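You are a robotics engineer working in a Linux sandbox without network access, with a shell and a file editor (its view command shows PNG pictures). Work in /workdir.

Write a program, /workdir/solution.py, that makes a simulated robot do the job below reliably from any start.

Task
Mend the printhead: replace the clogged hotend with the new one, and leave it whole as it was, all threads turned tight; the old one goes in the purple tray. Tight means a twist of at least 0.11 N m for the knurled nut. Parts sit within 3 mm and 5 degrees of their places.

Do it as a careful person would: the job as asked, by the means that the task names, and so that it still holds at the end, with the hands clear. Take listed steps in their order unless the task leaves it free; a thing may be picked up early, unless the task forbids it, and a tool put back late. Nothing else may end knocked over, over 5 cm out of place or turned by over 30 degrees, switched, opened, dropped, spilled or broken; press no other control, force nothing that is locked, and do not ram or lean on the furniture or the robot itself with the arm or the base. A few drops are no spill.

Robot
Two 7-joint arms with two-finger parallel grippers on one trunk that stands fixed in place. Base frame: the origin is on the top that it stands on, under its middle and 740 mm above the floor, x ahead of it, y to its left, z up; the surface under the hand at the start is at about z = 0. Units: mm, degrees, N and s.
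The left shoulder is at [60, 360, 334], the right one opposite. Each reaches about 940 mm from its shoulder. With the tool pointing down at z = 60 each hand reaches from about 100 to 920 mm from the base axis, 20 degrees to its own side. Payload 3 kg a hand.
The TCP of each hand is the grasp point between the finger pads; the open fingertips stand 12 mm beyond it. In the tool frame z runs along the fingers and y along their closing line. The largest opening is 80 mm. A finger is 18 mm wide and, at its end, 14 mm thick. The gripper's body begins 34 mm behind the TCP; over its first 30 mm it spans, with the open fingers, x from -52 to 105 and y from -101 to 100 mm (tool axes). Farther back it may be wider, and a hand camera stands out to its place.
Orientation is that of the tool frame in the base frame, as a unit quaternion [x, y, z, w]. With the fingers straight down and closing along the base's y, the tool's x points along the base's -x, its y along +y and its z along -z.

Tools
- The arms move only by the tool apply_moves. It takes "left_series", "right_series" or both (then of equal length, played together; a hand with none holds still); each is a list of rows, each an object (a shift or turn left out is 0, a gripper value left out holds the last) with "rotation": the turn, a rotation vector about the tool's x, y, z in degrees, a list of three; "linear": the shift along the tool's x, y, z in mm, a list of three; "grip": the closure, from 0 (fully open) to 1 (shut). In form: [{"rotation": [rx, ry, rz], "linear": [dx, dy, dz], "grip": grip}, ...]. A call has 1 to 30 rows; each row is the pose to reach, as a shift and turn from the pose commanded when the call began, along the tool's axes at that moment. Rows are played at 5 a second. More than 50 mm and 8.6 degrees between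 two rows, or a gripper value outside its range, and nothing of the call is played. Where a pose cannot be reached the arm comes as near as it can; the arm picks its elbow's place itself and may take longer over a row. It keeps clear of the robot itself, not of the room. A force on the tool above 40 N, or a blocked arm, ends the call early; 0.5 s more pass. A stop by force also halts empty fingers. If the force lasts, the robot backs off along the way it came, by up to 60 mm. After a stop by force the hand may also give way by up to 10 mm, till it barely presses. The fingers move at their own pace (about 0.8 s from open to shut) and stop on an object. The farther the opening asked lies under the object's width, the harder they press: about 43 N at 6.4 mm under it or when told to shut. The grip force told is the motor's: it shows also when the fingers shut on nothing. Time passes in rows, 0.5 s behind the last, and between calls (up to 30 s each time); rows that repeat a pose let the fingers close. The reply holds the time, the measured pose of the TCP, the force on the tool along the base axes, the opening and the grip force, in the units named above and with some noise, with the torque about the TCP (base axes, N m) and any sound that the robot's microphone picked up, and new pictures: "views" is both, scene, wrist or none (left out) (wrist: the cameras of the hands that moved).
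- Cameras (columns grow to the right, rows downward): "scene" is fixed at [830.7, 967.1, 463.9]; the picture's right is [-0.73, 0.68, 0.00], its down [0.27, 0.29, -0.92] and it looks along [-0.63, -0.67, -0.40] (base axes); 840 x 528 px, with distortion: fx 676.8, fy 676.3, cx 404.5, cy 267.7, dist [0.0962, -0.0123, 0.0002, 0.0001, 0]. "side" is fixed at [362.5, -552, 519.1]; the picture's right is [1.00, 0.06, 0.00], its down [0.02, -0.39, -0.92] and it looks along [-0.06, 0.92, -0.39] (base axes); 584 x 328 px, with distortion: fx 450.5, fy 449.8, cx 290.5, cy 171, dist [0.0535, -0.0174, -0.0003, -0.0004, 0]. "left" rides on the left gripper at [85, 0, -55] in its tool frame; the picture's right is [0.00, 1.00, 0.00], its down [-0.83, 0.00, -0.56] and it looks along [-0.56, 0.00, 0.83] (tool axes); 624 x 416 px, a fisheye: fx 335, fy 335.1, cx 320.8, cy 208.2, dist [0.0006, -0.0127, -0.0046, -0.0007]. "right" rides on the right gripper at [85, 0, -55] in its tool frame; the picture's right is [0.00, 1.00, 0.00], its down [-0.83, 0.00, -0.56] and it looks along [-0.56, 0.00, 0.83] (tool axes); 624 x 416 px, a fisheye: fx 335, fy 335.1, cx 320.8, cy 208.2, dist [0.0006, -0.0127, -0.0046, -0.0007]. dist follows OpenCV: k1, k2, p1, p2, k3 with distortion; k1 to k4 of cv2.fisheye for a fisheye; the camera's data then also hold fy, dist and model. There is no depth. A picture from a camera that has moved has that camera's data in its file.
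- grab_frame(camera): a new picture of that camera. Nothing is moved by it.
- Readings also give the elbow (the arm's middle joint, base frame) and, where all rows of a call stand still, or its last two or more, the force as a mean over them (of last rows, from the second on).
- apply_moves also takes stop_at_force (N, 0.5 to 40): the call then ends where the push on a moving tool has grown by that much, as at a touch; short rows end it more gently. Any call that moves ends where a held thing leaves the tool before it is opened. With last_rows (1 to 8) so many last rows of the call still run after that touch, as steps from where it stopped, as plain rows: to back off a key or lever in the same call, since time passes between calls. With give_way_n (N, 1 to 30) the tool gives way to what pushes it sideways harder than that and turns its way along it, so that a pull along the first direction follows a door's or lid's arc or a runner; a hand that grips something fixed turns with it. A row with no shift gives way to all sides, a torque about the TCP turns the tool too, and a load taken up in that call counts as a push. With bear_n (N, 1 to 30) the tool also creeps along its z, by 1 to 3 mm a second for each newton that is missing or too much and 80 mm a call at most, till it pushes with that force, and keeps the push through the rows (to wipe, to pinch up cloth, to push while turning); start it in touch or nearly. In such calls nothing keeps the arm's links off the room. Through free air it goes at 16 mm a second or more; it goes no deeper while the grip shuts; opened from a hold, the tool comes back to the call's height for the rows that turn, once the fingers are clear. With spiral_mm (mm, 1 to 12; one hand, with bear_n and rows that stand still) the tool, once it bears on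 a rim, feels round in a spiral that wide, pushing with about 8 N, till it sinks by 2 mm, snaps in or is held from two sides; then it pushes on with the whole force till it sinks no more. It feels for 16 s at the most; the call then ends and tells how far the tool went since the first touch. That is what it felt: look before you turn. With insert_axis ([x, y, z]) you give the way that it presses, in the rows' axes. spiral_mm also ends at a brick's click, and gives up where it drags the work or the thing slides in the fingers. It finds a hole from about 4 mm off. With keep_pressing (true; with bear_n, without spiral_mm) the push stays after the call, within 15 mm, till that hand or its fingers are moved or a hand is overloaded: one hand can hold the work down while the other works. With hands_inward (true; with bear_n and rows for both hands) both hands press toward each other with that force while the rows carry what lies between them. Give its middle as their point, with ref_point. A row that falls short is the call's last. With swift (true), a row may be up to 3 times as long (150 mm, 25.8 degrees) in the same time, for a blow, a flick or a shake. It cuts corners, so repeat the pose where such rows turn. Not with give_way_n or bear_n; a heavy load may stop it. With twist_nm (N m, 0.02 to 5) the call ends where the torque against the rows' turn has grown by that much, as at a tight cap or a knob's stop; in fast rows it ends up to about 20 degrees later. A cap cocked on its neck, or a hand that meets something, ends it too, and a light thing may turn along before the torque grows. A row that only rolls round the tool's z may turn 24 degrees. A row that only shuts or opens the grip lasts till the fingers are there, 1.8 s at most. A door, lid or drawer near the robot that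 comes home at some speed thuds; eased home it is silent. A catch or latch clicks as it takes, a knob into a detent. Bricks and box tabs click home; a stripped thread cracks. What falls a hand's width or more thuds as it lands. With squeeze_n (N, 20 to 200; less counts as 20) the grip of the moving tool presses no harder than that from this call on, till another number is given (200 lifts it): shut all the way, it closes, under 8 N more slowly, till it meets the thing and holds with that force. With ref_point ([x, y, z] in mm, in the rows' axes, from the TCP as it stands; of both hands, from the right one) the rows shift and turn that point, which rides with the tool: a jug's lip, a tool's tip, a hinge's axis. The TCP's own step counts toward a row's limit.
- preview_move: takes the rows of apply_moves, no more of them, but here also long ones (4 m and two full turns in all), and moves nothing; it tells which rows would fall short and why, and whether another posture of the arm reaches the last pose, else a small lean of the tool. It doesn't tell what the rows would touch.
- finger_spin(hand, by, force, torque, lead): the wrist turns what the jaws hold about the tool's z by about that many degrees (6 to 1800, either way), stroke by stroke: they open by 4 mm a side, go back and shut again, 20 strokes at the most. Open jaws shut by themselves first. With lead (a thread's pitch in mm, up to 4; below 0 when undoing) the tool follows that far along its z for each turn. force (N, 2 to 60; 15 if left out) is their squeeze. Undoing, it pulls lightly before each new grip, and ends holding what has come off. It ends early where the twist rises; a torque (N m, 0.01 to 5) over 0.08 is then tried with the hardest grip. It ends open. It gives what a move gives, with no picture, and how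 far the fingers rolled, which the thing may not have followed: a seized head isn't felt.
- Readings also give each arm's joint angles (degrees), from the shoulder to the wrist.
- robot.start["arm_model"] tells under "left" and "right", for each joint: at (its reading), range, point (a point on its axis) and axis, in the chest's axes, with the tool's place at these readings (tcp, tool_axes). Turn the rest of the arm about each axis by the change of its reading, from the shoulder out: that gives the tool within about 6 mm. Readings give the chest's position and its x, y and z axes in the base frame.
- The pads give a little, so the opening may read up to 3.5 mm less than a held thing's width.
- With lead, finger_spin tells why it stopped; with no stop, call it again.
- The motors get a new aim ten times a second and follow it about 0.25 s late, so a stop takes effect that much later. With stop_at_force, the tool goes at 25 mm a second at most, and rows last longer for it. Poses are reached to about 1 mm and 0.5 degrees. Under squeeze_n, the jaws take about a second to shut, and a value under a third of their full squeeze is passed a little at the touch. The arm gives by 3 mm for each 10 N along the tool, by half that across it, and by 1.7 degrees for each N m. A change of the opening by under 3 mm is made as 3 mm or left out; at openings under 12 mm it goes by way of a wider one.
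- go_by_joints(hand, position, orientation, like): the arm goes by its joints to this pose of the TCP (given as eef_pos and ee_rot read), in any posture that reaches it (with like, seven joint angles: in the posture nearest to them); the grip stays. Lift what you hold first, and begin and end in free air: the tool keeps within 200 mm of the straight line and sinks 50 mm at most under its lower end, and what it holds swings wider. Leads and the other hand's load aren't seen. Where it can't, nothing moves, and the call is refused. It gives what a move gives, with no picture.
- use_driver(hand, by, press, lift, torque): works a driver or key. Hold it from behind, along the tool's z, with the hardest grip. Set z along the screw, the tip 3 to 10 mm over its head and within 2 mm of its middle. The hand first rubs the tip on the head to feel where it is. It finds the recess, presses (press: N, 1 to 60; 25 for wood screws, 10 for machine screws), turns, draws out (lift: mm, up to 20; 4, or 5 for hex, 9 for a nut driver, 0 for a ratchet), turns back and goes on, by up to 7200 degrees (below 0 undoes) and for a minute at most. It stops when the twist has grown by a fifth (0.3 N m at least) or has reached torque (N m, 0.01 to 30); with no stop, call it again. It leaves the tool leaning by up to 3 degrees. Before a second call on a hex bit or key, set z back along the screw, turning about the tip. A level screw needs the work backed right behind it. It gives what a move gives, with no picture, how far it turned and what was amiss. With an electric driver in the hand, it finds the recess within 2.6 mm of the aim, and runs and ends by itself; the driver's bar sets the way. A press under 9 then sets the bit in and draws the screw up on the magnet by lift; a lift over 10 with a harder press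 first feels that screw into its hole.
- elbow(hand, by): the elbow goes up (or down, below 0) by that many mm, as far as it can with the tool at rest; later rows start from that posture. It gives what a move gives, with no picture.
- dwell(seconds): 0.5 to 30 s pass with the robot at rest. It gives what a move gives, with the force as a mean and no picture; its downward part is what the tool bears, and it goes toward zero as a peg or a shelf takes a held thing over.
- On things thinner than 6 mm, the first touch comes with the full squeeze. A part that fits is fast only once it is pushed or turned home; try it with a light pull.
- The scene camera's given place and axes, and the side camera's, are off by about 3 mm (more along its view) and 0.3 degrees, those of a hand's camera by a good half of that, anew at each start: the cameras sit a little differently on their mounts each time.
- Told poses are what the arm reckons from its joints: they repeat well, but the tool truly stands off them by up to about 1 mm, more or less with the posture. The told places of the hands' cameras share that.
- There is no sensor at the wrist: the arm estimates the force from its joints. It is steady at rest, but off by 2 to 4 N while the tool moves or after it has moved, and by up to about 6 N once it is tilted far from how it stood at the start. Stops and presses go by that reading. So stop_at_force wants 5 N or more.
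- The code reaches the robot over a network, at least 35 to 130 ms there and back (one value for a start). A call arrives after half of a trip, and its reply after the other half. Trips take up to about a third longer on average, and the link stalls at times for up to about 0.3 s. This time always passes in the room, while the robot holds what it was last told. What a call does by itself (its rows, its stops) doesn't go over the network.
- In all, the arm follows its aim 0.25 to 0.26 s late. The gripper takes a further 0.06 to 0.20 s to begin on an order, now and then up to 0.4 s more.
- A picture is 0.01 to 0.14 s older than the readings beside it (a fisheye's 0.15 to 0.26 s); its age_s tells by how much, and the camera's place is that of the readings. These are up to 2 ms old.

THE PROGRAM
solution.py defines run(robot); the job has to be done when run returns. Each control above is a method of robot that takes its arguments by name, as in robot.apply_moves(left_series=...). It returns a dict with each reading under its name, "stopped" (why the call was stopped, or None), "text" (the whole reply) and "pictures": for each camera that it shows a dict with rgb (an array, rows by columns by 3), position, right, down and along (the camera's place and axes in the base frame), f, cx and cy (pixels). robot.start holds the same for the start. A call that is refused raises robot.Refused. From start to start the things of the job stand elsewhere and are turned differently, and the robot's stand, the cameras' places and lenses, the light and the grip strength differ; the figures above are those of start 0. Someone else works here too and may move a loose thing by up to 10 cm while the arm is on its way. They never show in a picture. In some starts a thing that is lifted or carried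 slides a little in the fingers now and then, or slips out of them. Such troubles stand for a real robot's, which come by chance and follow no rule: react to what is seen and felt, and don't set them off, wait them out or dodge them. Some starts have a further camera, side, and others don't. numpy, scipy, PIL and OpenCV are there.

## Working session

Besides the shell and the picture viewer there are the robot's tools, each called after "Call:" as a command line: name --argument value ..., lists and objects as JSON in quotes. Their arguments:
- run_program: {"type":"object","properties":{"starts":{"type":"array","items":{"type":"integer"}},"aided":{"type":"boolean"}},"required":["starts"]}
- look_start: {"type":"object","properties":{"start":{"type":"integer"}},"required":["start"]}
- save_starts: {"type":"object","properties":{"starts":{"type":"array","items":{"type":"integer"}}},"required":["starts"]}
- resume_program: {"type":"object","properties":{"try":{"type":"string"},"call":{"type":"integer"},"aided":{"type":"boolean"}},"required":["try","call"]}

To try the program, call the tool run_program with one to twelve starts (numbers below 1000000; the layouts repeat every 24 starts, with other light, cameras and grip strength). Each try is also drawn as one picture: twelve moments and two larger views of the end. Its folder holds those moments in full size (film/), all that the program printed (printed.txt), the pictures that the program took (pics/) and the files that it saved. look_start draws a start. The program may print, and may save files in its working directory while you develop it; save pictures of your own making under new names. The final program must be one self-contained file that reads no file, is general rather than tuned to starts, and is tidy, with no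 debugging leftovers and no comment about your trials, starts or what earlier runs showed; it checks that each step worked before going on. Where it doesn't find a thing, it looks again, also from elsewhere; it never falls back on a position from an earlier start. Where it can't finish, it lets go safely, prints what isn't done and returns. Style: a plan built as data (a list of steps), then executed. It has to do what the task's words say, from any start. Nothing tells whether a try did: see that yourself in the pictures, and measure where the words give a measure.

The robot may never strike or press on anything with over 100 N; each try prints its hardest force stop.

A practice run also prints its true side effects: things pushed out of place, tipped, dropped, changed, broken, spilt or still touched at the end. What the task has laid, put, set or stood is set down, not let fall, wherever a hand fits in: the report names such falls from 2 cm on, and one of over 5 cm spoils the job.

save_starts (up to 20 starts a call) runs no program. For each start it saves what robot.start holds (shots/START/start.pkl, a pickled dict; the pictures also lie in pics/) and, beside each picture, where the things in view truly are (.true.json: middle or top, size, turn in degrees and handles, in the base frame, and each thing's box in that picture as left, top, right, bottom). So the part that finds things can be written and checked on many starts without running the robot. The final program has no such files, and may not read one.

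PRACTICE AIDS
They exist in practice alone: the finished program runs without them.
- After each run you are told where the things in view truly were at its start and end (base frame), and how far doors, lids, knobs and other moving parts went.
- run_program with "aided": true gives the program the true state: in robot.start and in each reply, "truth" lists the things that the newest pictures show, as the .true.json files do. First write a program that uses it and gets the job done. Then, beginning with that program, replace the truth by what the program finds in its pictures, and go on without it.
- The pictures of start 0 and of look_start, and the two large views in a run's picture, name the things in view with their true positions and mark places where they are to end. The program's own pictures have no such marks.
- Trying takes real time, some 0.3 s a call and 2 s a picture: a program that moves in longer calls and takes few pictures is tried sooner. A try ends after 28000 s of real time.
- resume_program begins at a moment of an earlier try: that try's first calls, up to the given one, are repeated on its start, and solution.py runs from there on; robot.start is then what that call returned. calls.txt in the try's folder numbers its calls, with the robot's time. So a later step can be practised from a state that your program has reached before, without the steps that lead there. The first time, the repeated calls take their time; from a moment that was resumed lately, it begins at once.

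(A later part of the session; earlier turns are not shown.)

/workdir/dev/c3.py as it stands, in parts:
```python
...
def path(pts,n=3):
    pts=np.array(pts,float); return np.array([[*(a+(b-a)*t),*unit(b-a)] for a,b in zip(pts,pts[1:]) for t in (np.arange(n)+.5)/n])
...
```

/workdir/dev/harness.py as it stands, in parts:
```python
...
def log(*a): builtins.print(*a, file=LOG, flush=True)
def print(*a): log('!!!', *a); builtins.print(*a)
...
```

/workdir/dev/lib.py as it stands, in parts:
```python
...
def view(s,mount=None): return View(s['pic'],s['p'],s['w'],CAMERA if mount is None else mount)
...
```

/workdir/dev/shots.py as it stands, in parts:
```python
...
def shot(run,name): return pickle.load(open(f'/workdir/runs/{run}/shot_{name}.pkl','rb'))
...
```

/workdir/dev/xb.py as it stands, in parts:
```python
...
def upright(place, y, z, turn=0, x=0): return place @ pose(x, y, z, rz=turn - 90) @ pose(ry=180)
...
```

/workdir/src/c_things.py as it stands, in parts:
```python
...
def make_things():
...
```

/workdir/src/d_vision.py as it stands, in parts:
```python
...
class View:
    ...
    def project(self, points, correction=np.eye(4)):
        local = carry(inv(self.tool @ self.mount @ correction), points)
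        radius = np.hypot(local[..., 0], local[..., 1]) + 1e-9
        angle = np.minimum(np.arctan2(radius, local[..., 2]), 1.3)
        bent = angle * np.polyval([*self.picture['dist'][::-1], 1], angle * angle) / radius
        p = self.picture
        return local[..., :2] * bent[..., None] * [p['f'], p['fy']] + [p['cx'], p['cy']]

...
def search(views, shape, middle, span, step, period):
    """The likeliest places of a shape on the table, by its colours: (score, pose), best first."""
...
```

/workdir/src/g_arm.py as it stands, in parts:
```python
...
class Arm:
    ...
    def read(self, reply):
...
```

Call:
run_program --starts '[193,197,200,201]' --aided true

```text
start 193: the program ran to its end; ended at 591 s after 328 calls; force stops 0; side effects: none; picture: runs/021_start193/film.png
truly, at the start (base frame, mm): head carriage middle [565.0, -240.0, 51.0], turned 113.0 degrees; new hotend middle [436.0, -85.0, 11.0], turned -92.0 degrees; neck clamp middle [569.0, -239.0, 52.0], turned 113.0 degrees; cooling duct middle [614.0, -220.0, 52.0], turned 113.0 degrees; fan shroud middle [588.0, -231.0, 64.0], turned 113.0 degrees; head fan middle [588.0, -231.0, 76.0], turned 113.0 degrees; fan grille middle [588.0, -231.0, 88.0], turned 113.0 degrees; knurled nut middle [577.0, -257.0, 98.0], turned 113.0 degrees; knurled nut middle [598.0, -205.0, 98.0], turned 113.0 degrees; clogged hotend middle [591.0, -230.0, 45.0], turned 113.0 degrees; purple tray top [336.0, 39.0, 4.0], turned -146.0 degrees; leaflet middle [365.0, -383.0, 133.0], turned 131.0 degrees; purple tray middle [336.0, 39.0, 14.0], turned -146.0 degrees
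truly, at the end (base frame, mm): head carriage middle [565.0, -240.0, 51.0], turned 113.0 degrees; new hotend middle [613.0, -375.0, 11.0], turned 3.0 degrees; neck clamp middle [569.0, -239.0, 52.0], turned 113.0 degrees; cooling duct middle [614.0, -220.0, 52.0], turned 113.0 degrees; fan shroud middle [588.0, -231.0, 64.0], turned 113.0 degrees; head fan middle [588.0, -231.0, 76.0], turned 113.0 degrees; fan grille middle [588.0, -231.0, 88.0], turned 113.0 degrees; knurled nut middle [577.0, -257.0, 98.0], turned 113.0 degrees; knurled nut middle [598.0, -205.0, 98.0], turned 113.0 degrees; clogged hotend middle [591.0, -230.0, 45.0], turned 113.0 degrees; purple tray top [334.0, 39.0, 4.0], turned -147.0 degrees; leaflet middle [365.0, -383.0, 133.0], turned 131.0 degrees
Trying to stand_up: the fingers do not get round the new hotend
Trying to stand_up: the fingers do not get round the new hotend
Trying to stand_up: the fingers do not get round the new hotend
Trying to stand_up: the fingers do not get round the new hotend
Trying to stand_up: the fingers have not got the new hotend
finished, real 1578 s, clock 591

start 197: the program ran to its end; ended at 228 s after 117 calls; force stops 0; side effects: wh hot end on the floor; picture: runs/021_start197/film.png
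truly, at the start (base frame, mm): head carriage middle [468.0, -165.0, 51.0], turned -162.0 degrees; new hotend middle [379.0, 40.0, 11.0], turned 178.0 degrees; neck clamp middle [467.0, -161.0, 52.0], turned -162.0 degrees; cooling duct middle [452.0, -115.0, 52.0], turned -162.0 degrees; fan shroud middle [461.0, -142.0, 64.0], turned -162.0 degrees; head fan middle [461.0, -142.0, 76.0], turned -162.0 degrees; fan grille middle [461.0, -142.0, 88.0], turned -162.0 degrees; knurled nut middle [486.0, -155.0, 98.0], turned -162.0 degrees; knurled nut middle [435.0, -130.0, 98.0], turned -162.0 degrees; clogged hotend middle [460.0, -139.0, 45.0], turned -162.0 degrees; purple tray top [237.0, -11.0, 4.0], turned 132.0 degrees; leaflet middle [368.0, -399.0, 133.0], turned 138.0 degrees
truly, at the end (base frame, mm): head carriage middle [468.0, -165.0, 51.0], turned -162.0 degrees; new hotend middle [589.0, -889.0, -729.0], turned 77.0 degrees; neck clamp middle [467.0, -161.0, 52.0], turned -162.0 degrees; cooling duct middle [452.0, -115.0, 52.0], turned -162.0 degrees; fan shroud middle [461.0, -142.0, 64.0], turned -162.0 degrees; head fan middle [461.0, -142.0, 76.0], turned -162.0 degrees; fan grille middle [461.0, -142.0, 88.0], turned -162.0 degrees; knurled nut middle [486.0, -155.0, 98.0], turned -162.0 degrees; knurled nut middle [435.0, -130.0, 98.0], turned -162.0 degrees; clogged hotend middle [460.0, -139.0, 45.0], turned -162.0 degrees; purple tray top [237.0, -11.0, 4.0], turned 132.0 degrees; leaflet middle [368.0, -399.0, 133.0], turned 138.0 degrees; purple tray middle [237.0, -11.0, 14.0], turned 132.0 degrees
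Trying to stand_up: the new hotend is not where it was
Trying to stand_up: the new hotend is not where it was
Trying to stand_up: the new hotend is not where it was
Trying to stand_up: the new hotend is not where it was
Trying to stand_up: no hand gets at the new hotend
Trying to stand_up: no hand gets at the new hotend
Trying to stand_up: no hand gets at the new hotend
Trying to stand_up: no hand gets at the new hotend
FAILED stand_up
finished, real 553 s, clock 228

start 200: the program ran to its end; ended at 603 s after 344 calls; force stops 0; side effects: none; picture: runs/021_start200/film.png
truly, at the start (base frame, mm): head carriage middle [634.0, -348.0, 51.0], turned 119.0 degrees; new hotend middle [574.0, -146.0, 11.0], turned -131.0 degrees; neck clamp middle [638.0, -346.0, 52.0], turned 119.0 degrees; cooling duct middle [681.0, -322.0, 52.0], turned 119.0 degrees; fan shroud middle [655.0, -336.0, 64.0], turned 119.0 degrees; head fan middle [655.0, -336.0, 76.0], turned 119.0 degrees; fan grille middle [655.0, -336.0, 88.0], turned 119.0 degrees; knurled nut middle [648.0, -364.0, 98.0], turned 119.0 degrees; knurled nut middle [663.0, -309.0, 98.0], turned 119.0 degrees; clogged hotend middle [658.0, -335.0, 45.0], turned 119.0 degrees; purple tray top [482.0, -23.0, 4.0], turned 130.0 degrees; leaflet middle [385.0, -492.0, 133.0], turned 117.0 degrees; purple tray middle [482.0, -23.0, 14.0], turned 130.0 degrees
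truly, at the end (base frame, mm): head carriage middle [634.0, -348.0, 51.0], turned 119.0 degrees; new hotend middle [614.0, -94.0, 11.0], turned 2.0 degrees; neck clamp middle [638.0, -346.0, 52.0], turned 119.0 degrees; cooling duct middle [681.0, -322.0, 52.0], turned 119.0 degrees; fan shroud middle [655.0, -336.0, 64.0], turned 119.0 degrees; head fan middle [655.0, -336.0, 76.0], turned 119.0 degrees; fan grille middle [655.0, -336.0, 88.0], turned 119.0 degrees; knurled nut middle [648.0, -364.0, 98.0], turned 119.0 degrees; knurled nut middle [663.0, -309.0, 98.0], turned 119.0 degrees; clogged hotend middle [658.0, -335.0, 45.0], turned 119.0 degrees; purple tray top [486.0, -20.0, 4.0], turned 129.0 degrees; purple tray middle [486.0, -20.0, 14.0], turned 129.0 degrees
Trying to drop: stopped in row 8 (right hand): the arm was blocked (forearm on something outside); the commanded pose is now the measured one
finished, real 1774 s, clock 603

start 201: the program ran to its end; ended at 205 s after 119 calls; force stops 0; side effects: none; picture: runs/021_start201/film.png
truly, at the start (base frame, mm): head carriage middle [520.0, -214.0, 51.0], turned 113.0 degrees; new hotend middle [403.0, 97.0, 11.0], turned 89.0 degrees; neck clamp middle [523.0, -213.0, 52.0], turned 113.0 degrees; cooling duct middle [568.0, -193.0, 52.0], turned 113.0 degrees; fan shroud middle [542.0, -205.0, 64.0], turned 113.0 degrees; head fan middle [542.0, -205.0, 76.0], turned 113.0 degrees; fan grille middle [542.0, -205.0, 88.0], turned 113.0 degrees; knurled nut middle [531.0, -231.0, 98.0], turned 113.0 degrees; knurled nut middle [552.0, -178.0, 98.0], turned 113.0 degrees; clogged hotend middle [545.0, -203.0, 45.0], turned 113.0 degrees; purple tray top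 [339.0, -54.0, 4.0], turned 135.0 degrees; leaflet middle [350.0, -363.0, 133.0], turned 137.0 degrees; purple tray middle [339.0, -54.0, 14.0], turned 135.0 degrees
truly, at the end (base frame, mm): head carriage middle [520.0, -214.0, 51.0], turned 113.0 degrees; new hotend middle [625.0, -32.0, 11.0], turned -43.0 degrees; neck clamp middle [523.0, -213.0, 52.0], turned 113.0 degrees; cooling duct middle [568.0, -193.0, 52.0], turned 113.0 degrees; fan shroud middle [542.0, -205.0, 64.0], turned 113.0 degrees; head fan middle [542.0, -205.0, 76.0], turned 113.0 degrees; fan grille middle [542.0, -205.0, 88.0], turned 113.0 degrees; knurled nut middle [531.0, -231.0, 98.0], turned 113.0 degrees; knurled nut middle [552.0, -178.0, 98.0], turned 113.0 degrees; clogged hotend middle [545.0, -203.0, 45.0], turned 113.0 degrees; purple tray top [336.0, -57.0, 4.0], turned 136.0 degrees; purple tray middle [336.0, -57.0, 14.0], turned 136.0 degrees; leaflet middle [350.0, -363.0, 133.0], turned 137.0 degrees
Trying to drop: the new hotend is not where it was
Trying to stand_up: no hand gets at the new hotend
Trying to stand_up: no hand gets at the new hotend
Trying to stand_up: no hand gets at the new hotend
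Trying to stand_up: no hand gets at the new hotend
Trying to stand_up: no hand gets at the new hotend
Trying to stand_up: no hand gets at the new hotend
Trying to stand_up: no hand gets at the new hotend
Trying to stand_up: no hand gets at the new hotend
FAILED stand_up
finished, real 501 s, clock 204
```

```bash
cd /workdir/runs; for s in 193 197 200 201; do echo "== $s"; grep -A999 "==== extra" 021_start$s/log.txt | grep -E "extra|identified|!!!|sightings|thud|close_on" | cut -c1-170; done | head -150
```

```text
== 193
==== extra drop after call 42 clock 70.5
        sightings new hotend [([443.0, -82.0], 100)]
 54  96.1  0+ 3s l grip<close_on<pick [440.  -84.9  16.1] n1 e[ 0.2 -0.2  0. ] F [0 1 0] w 21.0 19.5 [  46   38    3  117   -4   26 -130]
 60 102.3  0+ 4s l grip<drop<EXTRA [439.9 -84.8 150.5] n1 e[ 0.1 -0.6 -0. ] F [0 2 2] w 49.9 0.2 [  63   54   -4   69  -26  110 -120] heard: thud
==== extra stand_up after call 61 clock 104.5
        sightings new hotend [([568.0, -148.0], 150), ([568.0, -151.0], -40), ([565.0, -148.0], -120), ([523.0, -307.0], 30), ([489.0, -224.0], 180), ([526.0, -310.0], -6
        sightings new hotend [([563.0, -157.0], -60), ([486.0, -221.0], -80)]
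        identified new hotend side [2] yaw -59 true d[-5.  -1.4] dz 3.1 dyaw -6.2 tilt 90
        sightings new hotend [([564.0, -157.0], -60)]
 83 144.8  0+ 3s r grip<close_on<pick [ 561.2 -150.9   16.2] n1 e[-0.1 -0.2 -0.1] F [0 0 0] w 21.0 19.2 [ 40  34 -15 127  -4  19  88]
        sightings new hotend [([542.0, -93.0], -60)]
        sightings new hotend [([550.0, -81.0], -60)]
109 199.1  0+ 3s l grip<close_on<pick [540.2 -91.5  16.7] n1 e[-0.5  0.2 -0.2] F [-1  0  0] w 62.6 20.3 [ 71  50 -26 102 -10  29  95]
        sightings new hotend [([542.0, -111.0], -110)]
        identified new hotend side [0] yaw -106 true d[-0.4  0.6] dz 0.1 dyaw -0.1 tilt 0
==== extra drop after call 133 clock 236.7
        sightings new hotend [([542.0, -108.0], -100)]
148 269.3  0+ 3s l grip<close_on<pick [ 520.7 -104.7   16.6] n1 e[ 0.  -0.3 -0.5] F [ 0  1 -2] w 18.6 19.8 [  43   46    2  100   -2   34 -149]
154 275.4  0+ 3s l grip<drop<EXTRA [ 520.8 -104.6  150. ] n1 e[ 0.1 -0.2 -0.3] F [-1  1 -1] w 49.4 0.1 [ -16   51   58  114   42   26 -208] heard: thud
==== extra stand_up after call 155 clock 277.6
        sightings new hotend [([517.0, -122.0], 180), ([520.0, -122.0], -90), ([517.0, -122.0], 0), ([490.0, -223.0], 180), ([490.0, -220.0], 90), ([490.0, -220.0], -90)]
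        sightings new hotend [([521.0, -122.0], -90)]
        identified new hotend side [0] yaw -90 true d[-0.1  0.1] dz 0.1 dyaw -0.1 tilt 0
==== extra drop after call 170 clock 299.5
        sightings new hotend [([521.0, -122.0], -90)]
185 336.6  0+ 6s l grip<close_on<pick [ 500.4 -113.3   16.6] n1 e[-0.4 -0.2 -0.5] F [1 1 0] w 18.6 23.5 [  48   45   -1  102    2   33 -154]
==== extra stand_up after call 192 clock 345.0
        sightings new hotend [([540.0, -32.0], 120), ([543.0, -32.0], -140), ([543.0, -32.0], 30), ([632.0, -255.0], 180), ([632.0, -255.0], 0), ([424.0, -347.0], -40)]
        sightings new hotend [([538.0, -31.0], 120)]
        identified new hotend side [0] yaw 129 true d[-1.4  0.9] dz 0.1 dyaw -179.3 tilt 180
==== extra drop after call 207 clock 366.6
        sightings new hotend [([538.0, -31.0], -70)]
217 385.1  0+ 3s r grip<close_on<pick [541.3 -34.1  16.3] n1 e[ 0.1  0.3 -0.2] F [1 0 0] w 21.0 18.9 [ 32  37   2 118  -3  25  -2]
223 391.1  0+ 2s r grip<drop<EXTRA [541.8 -34.5 149.9] n1 e[-0.1 -0.2 -0.2] F [0 2 0] w 49.9 0.0 [  1  35  20 107  47  72 -47] heard: thud
==== extra stand_up after call 224 clock 393.3
        sightings new hotend [([411.0, 80.0], 50), ([411.0, 80.0], 130), ([408.0, 83.0], -30)]
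        sightings new hotend [([410.0, 78.0], -40)]
        identified new hotend side [1] yaw -46 true d[-3.3 -2.3] dz 0.1 dyaw 90.6 tilt 93
        sightings new hotend [([410.0, 75.0], -60)]
!!! Trying to stand_up: the fingers do not get round the new hotend
        sightings new hotend [([408.0, 75.0], -40)]
!!! Trying to stand_up: the fingers do not get round the new hotend
        sightings new hotend []
!!! Trying to stand_up: the fingers do not get round the new hotend
        sightings new hotend []
!!! Trying to stand_up: the fingers do not get round the new hotend
        sightings new hotend [([420.0, 80.0], -50)]
279 502.3  0+ 2s r grip<close_on<pick [411.   78.2  16.4] n1 e[-0.5  0.  -0.3] F [1 1 0] w 59.0 0.2 [ 52  35   0 122   0  23  27]
280 503.2  0+ 2s r grip<close_on<pick [411.   78.2  16.3] n1 e[-0.5  0.  -0.2] F [1 1 0] w 73.0 0.1 [ 52  35   0 122   0  23  27]
!!! Trying to stand_up: the fingers have not got the new hotend
        sightings new hotend []
290 523.2  0+ 3s r grip<close_on<pick [416.5  78.6  15.8] n1 e[-0.3  0.1  0.1] F [1 1 1] w 61.3 18.1 [ 45  42   5 106   4  52  16]
        sightings new hotend [([536.0, -69.0], -60)]
        sightings new hotend [([549.0, -58.0], -40), ([588.0, -64.0], 180)]
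311 565.8  0+ 4s r grip<close_on<pick [538.2 -63.5  16.5] n1 e[-0.4  0.3 -0. ] F [-1  1  1] w 62.2 19.5 [ 13  39  18 134   8 -14 -31]
        identified new hotend side [0] yaw 2 true d[0.  1.2] dz 0.1 dyaw -0.5 tilt 0
!!! finished, real 1578 s, clock 591
== 197
==== extra drop after call 45 clock 89.0
        sightings new hotend [([379.0, 27.0], -140)]
 58 115.5  0+ 3s r grip<close_on<pick [379.3  34.5  16.3] n1 e[ 0.  -0.1 -0.3] F [0 0 1] w 20.8 24.5 [ 50  30   1 133  -2  17 -36]
 64 121.8  0+ 5s r grip<drop<EXTRA [379.3  34.5 150.5] n1 e[ 0.  -0.5 -0.1] F [-1  2 -1] w 49.8 0.1 [ 75  12 -12 141 -96  50  59] heard: thud
 65 124.1  0+ 5s r move<drop<EXTRA [379.2  34.1 149.6] n8 e[ 0.4 -0.   0.4] F [ 1  1 -1] w 49.8 0.0 [ 49  10   2 136   0  34 -37] heard: thud
==== extra stand_up after call 65 clock 124.1
        sightings new hotend [([405.0, -125.0], 10), ([491.0, -88.0], -150)]
        sightings new hotend []
        identified new hotend side [1] yaw -159 true d[-177.6  779.2] dz 740.0 dyaw 123.5 tilt 180
!!! Trying to stand_up: the new hotend is not where it was
        sightings new hotend [([529.0, -214.0], 0)]
        sightings new hotend []
        identified new hotend side [0] yaw 107 true d[-50.6 673.9] dz 740.0 dyaw 30.3 tilt 180
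!!! Trying to stand_up: the new hotend is not where it was
        sightings new hotend [([532.0, -210.0], 10), ([443.0, -241.0], 20)]
        sightings new hotend []
        identified new hotend side [1] yaw 109 true d[-54.  692.1] dz 740.0 dyaw 31.7 tilt 180
!!! Trying to stand_up: the new hotend is not where it was
        sightings new hotend [([532.0, -213.0], 0)]
        sightings new hotend []
        identified new hotend side [2] yaw 18 true d[-60.5 668.3] dz 740.0 dyaw -58.9 tilt 180
!!! Trying to stand_up: the new hotend is not where it was
        sightings new hotend [([445.0, -242.0], 20)]
!!! Trying to stand_up: no hand gets at the new hotend
!!! Trying to stand_up: no hand gets at the new hotend
!!! Trying to stand_up: no hand gets at the new hotend
!!! Trying to stand_up: no hand gets at the new hotend
!!! FAILED stand_up
!!! finished, real 553 s, clock 228
== 200
==== extra drop after call 40 clock 64.4
 48  76.8  0+ 4s r grip<close_on<pick [ 576.3 -149.7   15.5] n1 e[ 0.3 -0.   0.4] F [-2  2  1] w 20.9 23.4 [  23   35   -1  123    1   23 -118]
!!! Trying to drop: stopped in row 8 (right hand): the arm was blocked (forearm on something outside); the commanded pose is now the measured one
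        sightings new hotend []
 82 157.9  0+ 3s l grip<close_on<pick [ 341.4 -142.    15.9] n1 e[ 0.3 -0.3  0. ] F [ 0 -1  1] w 20.9 22.1 [  58   37    2  119   -3   24 -158]
 88 163.6  0+ 2s l grip<drop<EXTRA [ 341.5 -142.   150. ] n1 e[ 0.3 -0.2  0.3] F [0 0 1] w 49.7 0.1 [  83   40  -10   96  -41   87 -129] heard: thud
==== extra stand_up after call 89 clock 165.9
        sightings new hotend []
        sightings new hotend [([329.0, 27.0], -60), ([329.0, 30.0], 30), ([329.0, 30.0], 120)]
        sightings new hotend [([333.0, 29.0], -60)]
        identified new hotend side [1] yaw -61 true d[-3.2 -2.2] dz 0.9 dyaw -90.1 tilt 87
        sightings new hotend [([339.0, 26.0], -60)]
118 211.2  0+ 4s r grip<close_on<pick [328.3  24.8  15.9] n1 e[ 0.2 -0.3  0.1] F [-2  2  1] w 62.3 23.7 [ 87  35 -24 149   6 -21  35]
        sightings new hotend [([508.0, -240.0], 10)]
        identified new hotend side [0] yaw 28 true d[-0.1 -0.8] dz -0.1 dyaw 0.1 tilt 0
==== extra drop after call 135 clock 234.8
        sightings new hotend [([532.0, -188.0], 30), ([398.0, -319.0], 10)]
158 274.8  0+ 3s l grip<close_on<pick [ 529.5 -192.8   16.1] n1 e[-0.   0.2 -0.2] F [ 0 -1  1] w 20.9 20.6 [44 57  7 79 -8 45 -8]
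178 327.4  0+ 4s l grip<close_on<pick [ 366.7 -145.8   15.9] n1 e[-0.2  0.2  0. ] F [-1  1  2] w 20.9 20.6 [ 60  38  -1 116   1  26  -4]
184 333.3  0+ 3s l grip<drop<EXTRA [ 366.6 -145.9  150.1] n1 e[-0.3  0.1  0. ] F [0 0 1] w 49.9 0.1 [ 92  34 -21 109 -52  67  46] heard: thud
==== extra stand_up after call 185 clock 335.4
        sightings new hotend [([219.0, -81.0], -30), ([226.0, -84.0], 70), ([219.0, -81.0], 150)]
        sightings new hotend [([225.0, -88.0], -20)]
        identified new hotend side [1] yaw -22 true d[-2.3 -4.9] dz -0.1 dyaw -89.6 tilt 0
        sightings new hotend []
216 395.3  0+ 3s l grip<close_on<pick [227.5 -87.   15.8] n1 e[ 0.1 -0.4  0.1] F [ 1 -2 -1] w 20.9 23.4 [ 78  28  -7 139  13  14  38]
        sightings new hotend []
        sightings new hotend [([465.0, -207.0], -150)]
238 439.3  0+ 3s l grip<close_on<pick [ 466.6 -195.    15.6] n1 e[0.2 0.3 0.5] F [0 0 2] w 62.3 25.0 [ 44  48  10 108   4   0 -21]
        sightings new hotend [([484.0, -232.0], 150)]
        identified new hotend side [2] yaw 148 true d[0.6 3. ] dz -0.1 dyaw -90.2 tilt 91
        sightings new hotend []
271 503.5  0+ 4s r grip<close_on<pick [ 493.6 -232.2   16. ] n1 e[ 0.4 -0.8  0. ] F [-4  0  3] w 62.5 24.6 [ 13  46  15 106 -34  84  -8]
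        identified new hotend side [0] yaw 12 true d[-0.8 -0.5] dz -0.1 dyaw 0.2 tilt 0
==== extra drop after call 288 clock 526.3
298 545.7  0+ 3s r grip<close_on<pick [ 679.4 -166.    15.8] n1 e[ 0.4 -0.1  0.1] F [-2  0  2] w 20.9 23.7 [ 25  45  -8 102  10  34  89]
305 553.3  0+ 3s r grip<drop<EXTRA [ 679.6 -165.6  150.2] n1 e[0.8 0.3 0. ] F [0 0 0] w 49.9 0.1 [ 92  75 -72 120 156  33   3] heard: thud
==== extra stand_up after call 306 clock 555.6
        sightings new hotend [([626.0, -53.0], 90), ([629.0, -53.0], 180), ([629.0, -53.0], 0)]
        sightings new hotend [([624.0, -44.0], 60), ([664.0, -32.0], -30)]
        identified new hotend side [0] yaw 63 true d[-0.2 -0.3] dz -0.1 dyaw -0.2 tilt 0
==== extra drop after call 317 clock 567.6
        sightings new hotend [([624.0, -44.0], 30)]
327 584.7  0+ 3s r grip<close_on<pick [624.4 -44.2  16.4] n1 e[-0.  -0.7 -0.5] F [0 1 0] w 20.9 24.1 [ 29  45   0 102   0  33  16]
333 591.5  0+ 3s r grip<drop<EXTRA [624.5 -43.4 149.4] n1 e[-0.3 -0.5  0.3] F [-3  0  1] w 49.9 0.0 [ -9  39  30 106  56  53 -39] heard: thud
==== extra stand_up after call 334 clock 593.6
        sightings new hotend [([612.0, -93.0], -90), ([612.0, -93.0], 90), ([612.0, -97.0], 180)]
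        sightings new hotend [([612.0, -98.0], 180)]
        identified new hotend side [0] yaw -179 true d[-0.1 -0.2] dz 0.9 dyaw 178.5 tilt 95
!!! finished, real 1774 s, clock 603
== 201
==== extra drop after call 45 clock 81.0
        sightings new hotend [([412.0, 7.0], 180)]
!!! Trying to drop: the new hotend is not where it was
        sightings new hotend [([403.0, 10.0], 0), ([403.0, 10.0], 180), ([397.0, 13.0], 90)]
        sightings new hotend [([397.0, 10.0], 90)]
        identified new hotend side [0] yaw 82 true d[-0.4 -0.6] dz 0.2 dyaw 0.5 tilt 0
        sightings new hotend [([397.0, 16.0], 80)]
 80 153.3  0+ 5s l grip<close_on<pick [419.8  17.5  16.3] n1 e[ 0.3 -0.3 -0.1] F [-1  0  0] w 20.7 35.6 [ 44  29   0 135  -1  16  56]
==== extra stand_up after call 87 clock 162.2
        sightings new hotend [([432.0, -10.0], -110), ([432.0, -4.0], -30), ([432.0, -10.0], 70)]
```

```bash
grep -E "^[0-9]+ (OK|FAIL)|Trying" /tmp/mk/all1.txt | cut -c1-200; cat /workdir/dev/shots.py
```

```text
0 OK  ['left'] sim 770 calls 414 swings 89 pics 57 strokes 42 cpu 118 max 36 leaflet 29 (find the things)
      Trying to put in the new hotend: the left arm finds no way x1
1 OK  ['right'] sim 657 calls 353 swings 54 pics 53 strokes 42 cpu 40 max 9 leaflet 52 (undo the rear nut)
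2 FAIL undo the front nut ['left', 'right'] sim 74 calls 51 swings 37 pics 12 strokes 0 cpu 9 max 5 leaflet 63 (measure the head)
      Trying to undo the front nut: no hand gets at the front nut x8
3 OK  ['left'] sim 803 calls 425 swings 100 pics 57 strokes 42 cpu 91 max 23 leaflet -30 (put in the new hotend)
4 OK  ['right'] sim 653 calls 351 swings 52 pics 53 strokes 42 cpu 46 max 8 leaflet 40 (take off the fan)
5 OK  ['left'] sim 738 calls 400 swings 88 pics 55 strokes 42 cpu 69 max 13 leaflet 51 (put on the cooling duct)
6 OK  ['right'] sim 779 calls 437 swings 96 pics 55 strokes 71 cpu 70 max 22 leaflet 1 (put on the shroud)
7 OK  ['left'] sim 887 calls 500 swings 134 pics 63 strokes 42 cpu 156 max 64 leaflet 30 (put in the new hotend)
      Trying to put the clogged hotend in the purple tray: the left arm finds no way x1
      Trying to put on the shroud: the left arm fell short x2
      Trying to put on the shroud: the left hand does not get down to the shroud x4
8 OK  ['right'] sim 645 calls 350 swings 51 pics 53 strokes 42 cpu 53 max 8 leaflet 50 (find the things)
9 OK  ['right'] sim 745 calls 440 swings 64 pics 54 strokes 114 cpu 39 max 5 leaflet 35 (find the things)
      Trying to undo the rear nut: the hand has no room to turn x1
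10 OK  ['right'] sim 664 calls 353 swings 54 pics 53 strokes 42 cpu 55 max 9 leaflet 36 (put on the neck clamp)
11 OK  ['left'] sim 831 calls 462 swings 123 pics 59 strokes 42 cpu 110 max 30 leaflet 34 (put the clogged hotend in the purple tray)
      Trying to put on the shroud: the left arm fell short x1
      Trying to put on the shroud: the left hand does not get down to the shroud x1
12 OK  ['left'] sim 868 calls 473 swings 139 pics 57 strokes 51 cpu 100 max 25 leaflet 20 (put the clogged hotend in the purple tray)
13 OK  ['left'] sim 688 calls 380 swings 81 pics 53 strokes 42 cpu 42 max 7 leaflet 52 (take off the fan)
14 OK  ['left'] sim 729 calls 412 swings 86 pics 54 strokes 64 cpu 48 max 10 leaflet 66 (put on the fan)
      Trying to undo the rear nut: the hand has no room to turn x1
15 OK  ['right'] sim 649 calls 352 swings 53 pics 53 strokes 42 cpu 61 max 11 leaflet 53 (put on the cooling duct)
16 OK  ['right'] sim 684 calls 373 swings 61 pics 55 strokes 42 cpu 84 max 19 leaflet 36 (put on the shroud)
17 OK  ['right'] sim 696 calls 378 swings 66 pics 55 strokes 42 cpu 97 max 27 leaflet 35 (undo the front nut)
18 OK  ['left'] sim 752 calls 398 swings 86 pics 55 strokes 42 cpu 98 max 23 leaflet 38 (put the clogged hotend in the purple tray)
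      Trying to put in the new hotend: the left hand does not get down to the new hotend x1
19 OK  ['left'] sim 824 calls 436 swings 109 pics 58 strokes 42 cpu 153 max 42 leaflet 28 (put in the new hotend)
20 OK  ['left'] sim 800 calls 448 swings 102 pics 59 strokes 50 cpu 181 max 100 leaflet inf (None)
      Trying to put in the new hotend: the left hand does not get down to the new hotend x1
21 OK  ['right'] sim 651 calls 351 swings 52 pics 53 strokes 42 cpu 48 max 9 leaflet 43 (put on the cooling duct)
22 OK  ['right'] sim 654 calls 349 swings 50 pics 53 strokes 42 cpu 58 max 10 leaflet 40 (take the hands away)
23 OK  ['right'] sim 689 calls 379 swings 67 pics 55 strokes 42 cpu 43 max 8 leaflet 66 (take off the grille)
import sys,pickle,cv2,numpy as np
def shot(run,name): return pickle.load(open(f'/workdir/runs/{run}/shot_{name}.pkl','rb'))
def sheet(ims,names,cols,out='/tmp/m.png'):
    ims=[np.ascontiguousarray(i) for i in ims]
    for i,n in zip(ims,names): cv2.putText(i,str(n),(4,16),0,0.55,(255,255,0),1)
    h=max(i.shape[0] for i in ims); w=max(i.shape[1] for i in ims)
    W=np.zeros((h*((len(ims)+cols-1)//cols),w*cols,3),np.uint8)
    for k,i in enumerate(ims): W[k//cols*h:k//cols*h+i.shape[0],k%cols*w:k%cols*w+i.shape[1]]=i
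    cv2.imwrite(out,W[...,::-1])
def gam(im,g=0.65): return (255*(im/255.)**g).astype(np.uint8)
if __name__=='__main__':
    run,cols,sc,crop=sys.argv[1:5]; x0,y0,x1,y1=map(int,crop.split(','))
    names=sys.argv[5:]
    ims=[cv2.resize(gam(shot(n.split(':')[0] if ':' in n else run,n.split(':')[-1])['pic']['rgb'][y0:y1,x0:x1]),None,fx=float(sc),fy=float(sc),interpolation=cv2.INTER_CUBIC) for n in names]
    sheet(ims,names,int(cols))
```

```bash
cd /workdir/runs; tail -42 021_start201/log.txt | cut -c1-200 | grep -v "^ *[0-9]* *[0-9.]* *[0-9]*+" ; for s in 193 200 201; do echo "== $s"; grep -E "pic .*examine|identified" 021_start$s/log.txt | cut -c1-120; done
```

```text
      pic 16 look<hover<examine
        match best new hotend q 0.61 [-0.02 -0.01  0.35  0.    0.   -0.  ] true d[0.2 0.1] dz 0.5 dyaw -179.7 tilt 180
        sightings new hotend [([433.0, -5.0], -20)]
        match best new hotend q 0.61 [ 0.11  0.25  0.36  0.    0.   -3.73] true d[0.2 0.1] dz 0.5 dyaw -179.7 tilt 180
        match best new hotend q 0.60 [0.01 0.01 0.35 0.   0.   0.  ] true d[0.2 0.1] dz 0.5 dyaw -179.7 tilt 180
        identified new hotend side [0] yaw -24 true d[-0.  -0.1] dz 0.2 dyaw -179.7 tilt 180
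==== extra drop after call 97 clock 173.3
      pic 17 look<hover<visit
        match best new hotend q 0.67 [ 0.11  0.17  0.28  0.    0.   -0.37] true d[0.1 0.1] dz 0.5 dyaw 179.9 tilt 180
        sightings new hotend []
        match best new hotend q 0.69 [ 0.01 -0.    0.28  0.    0.   -0.02] true d[0.1 0. ] dz 0.5 dyaw 179.9 tilt 180
==== extra stand_up after call 114 clock 199.4
      pic 18 look<find<examine
        sightings new hotend [([300.0, -191.0], 40), ([330.0, -219.0], -120), ([290.0, -194.0], 90), ([318.0, -216.0], 180), ([321.0, -222.0], -10)]
!!! Trying to stand_up: no hand gets at the new hotend
!!! Trying to stand_up: no hand gets at the new hotend
!!! Trying to stand_up: no hand gets at the new hotend
!!! Trying to stand_up: no hand gets at the new hotend
!!! Trying to stand_up: no hand gets at the new hotend
!!! Trying to stand_up: no hand gets at the new hotend
!!! Trying to stand_up: no hand gets at the new hotend
!!! Trying to stand_up: no hand gets at the new hotend
!!! FAILED stand_up
!!! finished, real 501 s, clock 204
== 193
      pic 12 look<find<examine
      pic 13 look<hover<examine
        identified new hotend side [2] yaw -59 true d[-5.  -1.4] dz 3.1 dyaw -6.2 tilt 90
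      pic 17 look<hover<examine
        identified new hotend side [0] yaw -106 true d[-0.4  0.6] dz 0.1 dyaw -0.1 tilt 0
      pic 19 look<find<examine
      pic 20 look<hover<examine
        identified new hotend side [0] yaw -90 true d[-0.1  0.1] dz 0.1 dyaw -0.1 tilt 0
      pic 22 look<find<examine
      pic 23 look<hover<examine
        identified new hotend side [0] yaw 129 true d[-1.4  0.9] dz 0.1 dyaw -179.3 tilt 180
      pic 25 look<find<examine
      pic 26 look<hover<examine
        identified new hotend side [1] yaw -46 true d[-3.3 -2.3] dz 0.1 dyaw 90.6 tilt 93
      pic 35 look<hover<examine
        identified new hotend side [0] yaw 2 true d[0.  1.2] dz 0.1 dyaw -0.5 tilt 0
== 200
      pic 14 look<find<examine
      pic 15 look<find<examine
      pic 16 look<hover<examine
        identified new hotend side [1] yaw -61 true d[-3.2 -2.2] dz 0.9 dyaw -90.1 tilt 87
      pic 18 look<hover<examine
        identified new hotend side [0] yaw 28 true d[-0.1 -0.8] dz -0.1 dyaw 0.1 tilt 0
      pic 23 look<find<examine
      pic 24 look<hover<examine
        identified new hotend side [1] yaw -22 true d[-2.3 -4.9] dz -0.1 dyaw -89.6 tilt 0
      pic 28 look<hover<examine
        identified new hotend side [2] yaw 148 true d[0.6 3. ] dz -0.1 dyaw -90.2 tilt 91
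      pic 30 look<hover<examine
        identified new hotend side [0] yaw 12 true d[-0.8 -0.5] dz -0.1 dyaw 0.2 tilt 0
      pic 32 look<find<examine
      pic 33 look<hover<examine
        identified new hotend side [0] yaw 63 true d[-0.2 -0.3] dz -0.1 dyaw -0.2 tilt 0
      pic 35 look<find<examine
      pic 36 look<hover<examine
        identified new hotend side [0] yaw -179 true d[-0.1 -0.2] dz 0.9 dyaw 178.5 tilt 95
== 201
      pic 12 look<find<examine
      pic 13 look<hover<examine
        identified new hotend side [0] yaw 82 true d[-0.4 -0.6] dz 0.2 dyaw 0.5 tilt 0
      pic 15 look<find<examine
      pic 16 look<hover<examine
        identified new hotend side [0] yaw -24 true d[-0.  -0.1] dz 0.2 dyaw -179.7 tilt 180
      pic 18 look<find<examine
```

```bash
cd /workdir; python3 dev/shots.py 021_start193 4 2.2 220,110,420,300 13 17 23 26 021_start200:16 021_start200:18 021_start200:24 021_start200:28 021_start200:33 021_start200:36 021_start201:13 021_start201:16
```

```text
(no output)
```

View /tmp/m.png

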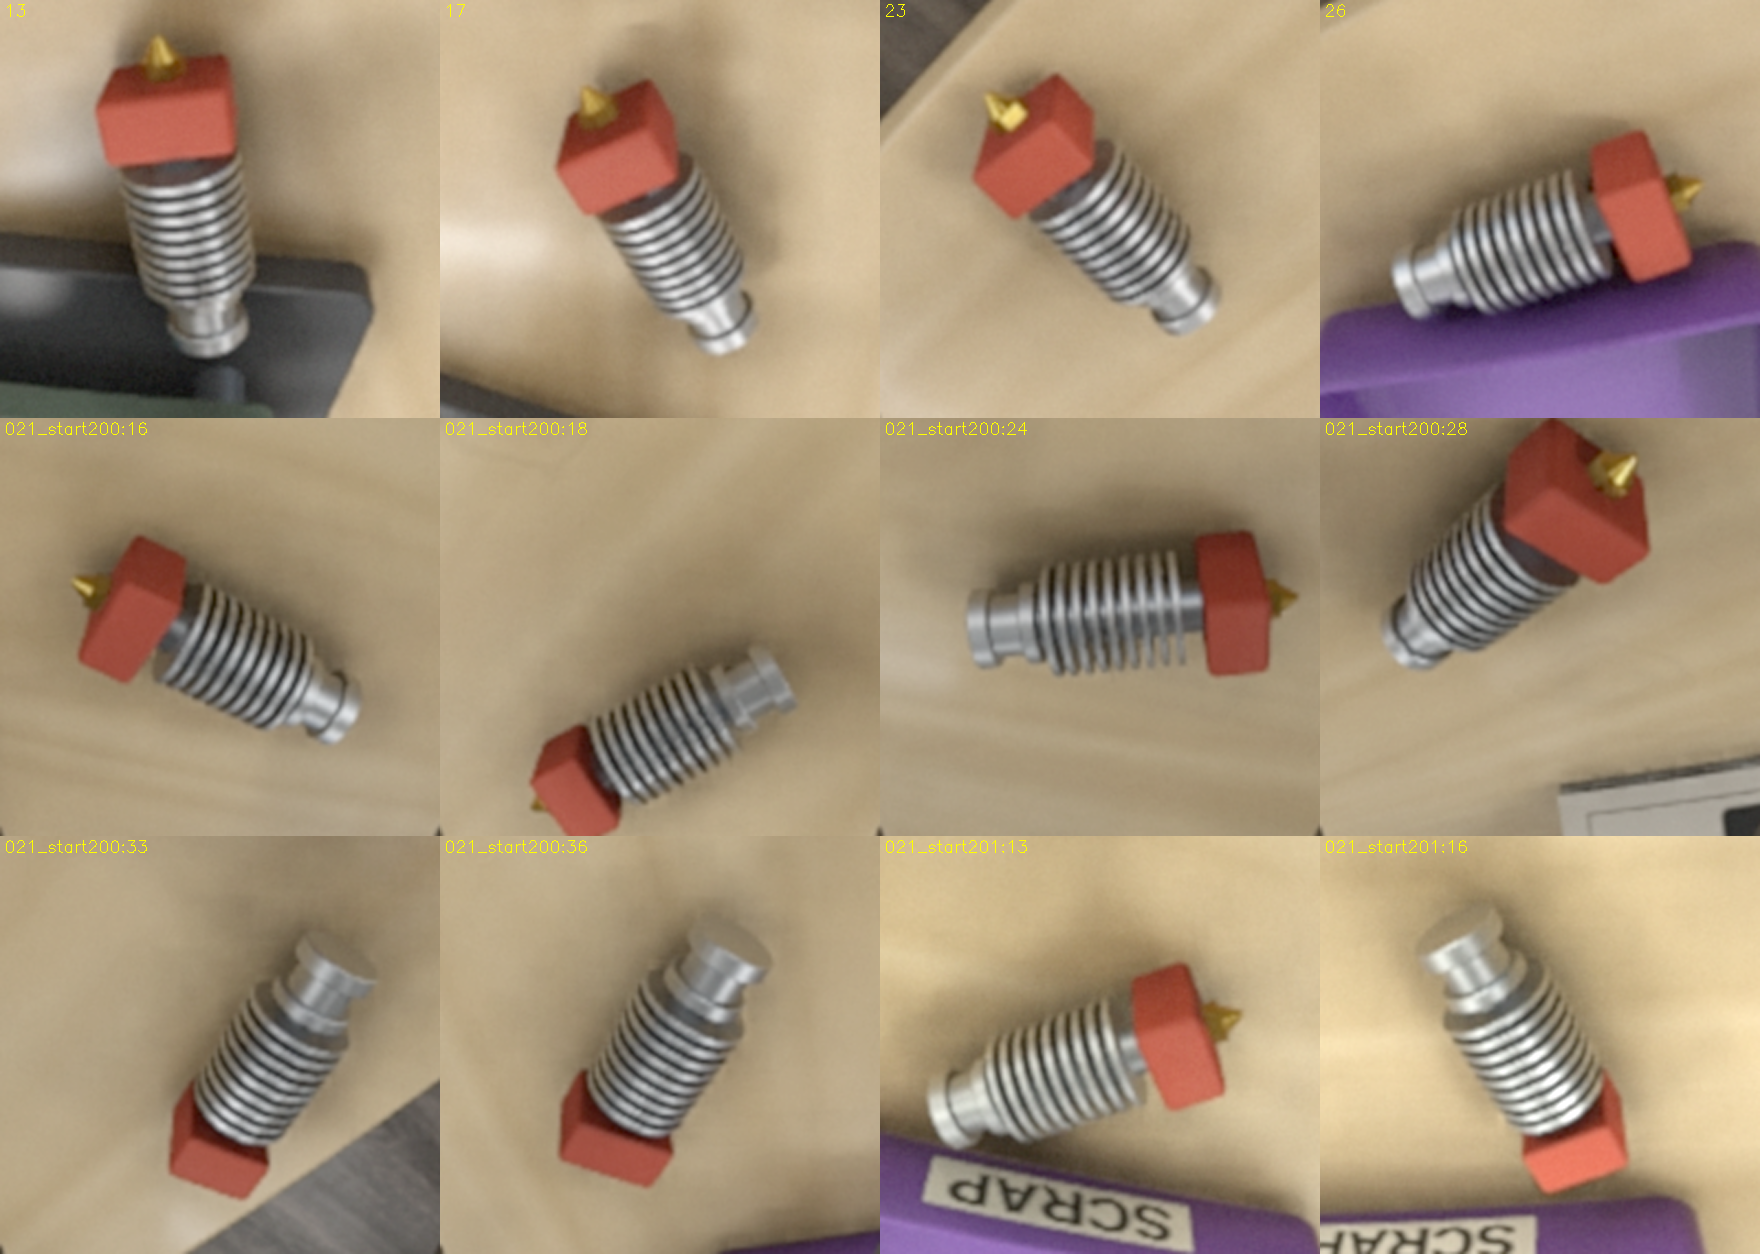

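```bash
cd /workdir/dev; cat > y1.py <<'EOF'
from lib import *
import re
th=make_things()
for run in sorted(glob.glob('/workdir/runs/0[12][0189]_*')):
    run=os.path.basename(run)
    if not os.path.exists(f'/workdir/runs/{run}/log.txt'): continue
    for n in re.findall(r'pic (\d+) look<find',open(f'/workdir/runs/{run}/log.txt').read()):
        s=shot(run,n); lost=[k for k,v in s['state']['things'].items() if v[2] and 'hotend' in k]
        if not lost: continue
        t=th[lost[0]]; v=view(s,s['mount']); mid=s['state']['things'][t.name][1][:3,3]
        tr=[x for x in s['truth'] if x['name']==t.name.replace('old','clogged')]
        out=search([v],t.upright.shape,mid,260,3.1,360)
        c=np.array(tr[0]['centre']) if tr else None
        print(run,n,t.name,tr and (c.round(),v.project(c[None])[0].round()),[(round(float(sc),2),p[:2,3].round().tolist(),c is not None and norm(p[:2,3]-c[:2])<20) for sc,p in out])
EOF
python3 y1.py 2>&1 | sed 's/array//g; s/np.True_/T/g; s/np.False_/F/g; s/False/F/g' | cut -c1-200 | awk 'NR<45'
```

```text
018_start168 19 new hotend (([323., 336.,  11.]), ([311., 140.])) [(0.71, [320.0, 340.0], T), (0.36, [271.0, 532.0], F), (0.33, [426.0, 498.0], F)]
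018_start168 24 new hotend (([243., 605.,  11.]), ([281., 173.])) [(0.69, [241.0, 606.0], T), (0.29, [275.0, 519.0], F), (0.26, [396.0, 581.0], F)]
018_start187 23 new hotend (([253., 627.,  11.]), ([320.,  -3.])) [(0.31, [251.0, 632.0], T), (0.31, [391.0, 514.0], F), (0.25, [351.0, 526.0], F)]
020_start187 26 old hotend (([411., 406.,  11.]), ([343., 109.])) [(0.51, [415.0, 403.0], T), (0.48, [363.0, 428.0], F), (0.44, [170.0, 292.0], F)]
020_start187 28 old hotend (([411., 406.,  11.]), ([318., 150.])) [(0.52, [378.0, 517.0], F), (0.52, [415.0, 402.0], T), (0.45, [362.0, 427.0], F)]
021_start193 12 new hotend (([ 563., -151.,   15.]), ([249., 257.])) [(0.57, [565.0, -148.0], T), (0.37, [521.0, -306.0], F), (0.35, [487.0, -223.0], F)]
021_start193 19 new hotend (([ 518., -122.,   11.]), ([301., 139.])) [(0.78, [521.0, -121.0], T), (0.35, [490.0, -224.0], F), (0.33, [626.0, -205.0], F)]
021_start193 22 new hotend (([545., -33.,  11.]), ([235., 135.])) [(0.73, [541.0, -34.0], T), (0.41, [637.0, -257.0], F), (0.35, [423.0, -347.0], F)]
021_start193 25 new hotend (([411.,  78.,  11.]), ([369., 270.])) [(0.51, [410.0, 79.0], T), (0.31, [360.0, -243.0], F), (0.31, [335.0, -209.0], F)]
021_start197 12 new hotend (([ 589., -889., -729.]), ([580.,  33.])) [(0.34, [406.0, -124.0], F), (0.33, [490.0, -89.0], F), (0.31, [493.0, -130.0], F)]
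021_start197 14 new hotend (([ 589., -889., -729.]), ([550.,  28.])) [(0.33, [528.0, -212.0], F), (0.32, [484.0, -94.0], F), (0.3, [429.0, -354.0], F)]
021_start197 16 new hotend (([ 589., -889., -729.]), ([245., 217.])) [(0.34, [532.0, -213.0], F), (0.34, [446.0, -244.0], F), (0.29, [675.0, -98.0], F)]
021_start197 18 new hotend (([ 589., -889., -729.]), ([423., 209.])) [(0.33, [529.0, -213.0], F), (0.29, [467.0, -92.0], F), (0.26, [349.0, -257.0], F)]
021_start197 20 new hotend (([ 589., -889., -729.]), ([247., 218.])) [(0.35, [531.0, -211.0], F), (0.34, [444.0, -242.0], F), (0.29, [673.0, -96.0], F)]
021_start200 14 new hotend (([330.,  27.,  11.]), ([397., -14.])) [(0.29, [602.0, 39.0], F), (0.27, [351.0, -280.0], F), (0.26, [224.0, -348.0], F)]
021_start200 15 new hotend (([330.,  27.,  11.]), ([412., 272.])) [(0.63, [329.0, 27.0], T), (0.32, [555.0, -345.0], F), (0.28, [366.0, -280.0], F)]
021_start200 23 new hotend (([226., -84.,  11.]), ([273., 273.])) [(0.56, [224.0, -83.0], T), (0.31, [413.0, -359.0], F), (0.3, [528.0, 115.0], F)]
021_start200 32 new hotend (([628., -45.,  11.]), ([321.,  -1.])) [(0.41, [703.0, -343.0], F), (0.39, [625.0, -51.0], T), (0.33, [554.0, -339.0], F)]
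021_start200 35 new hotend (([614., -94.,  11.]), ([366.,  98.])) [(0.77, [612.0, -97.0], T), (0.24, [755.0, -94.0], F), (0.24, [656.0, 2.0], F)]
021_start201 12 new hotend (([401.,  13.,  11.]), ([280., 218.])) [(0.63, [397.0, 13.0], T), (0.32, [487.0, 168.0], F), (0.29, [459.0, 199.0], F)]
021_start201 15 new hotend (([432.,  -8.,  11.]), ([346., 174.])) [(0.71, [432.0, -4.0], T), (0.32, [532.0, 114.0], F), (0.32, [569.0, 80.0], F)]
021_start201 18 new hotend (([625., -32.,  11.]), ([348., -55.])) [(0.35, [329.0, -215.0], F), (0.34, [298.0, -187.0], F), (0.29, [583.0, -203.0], F)]
```

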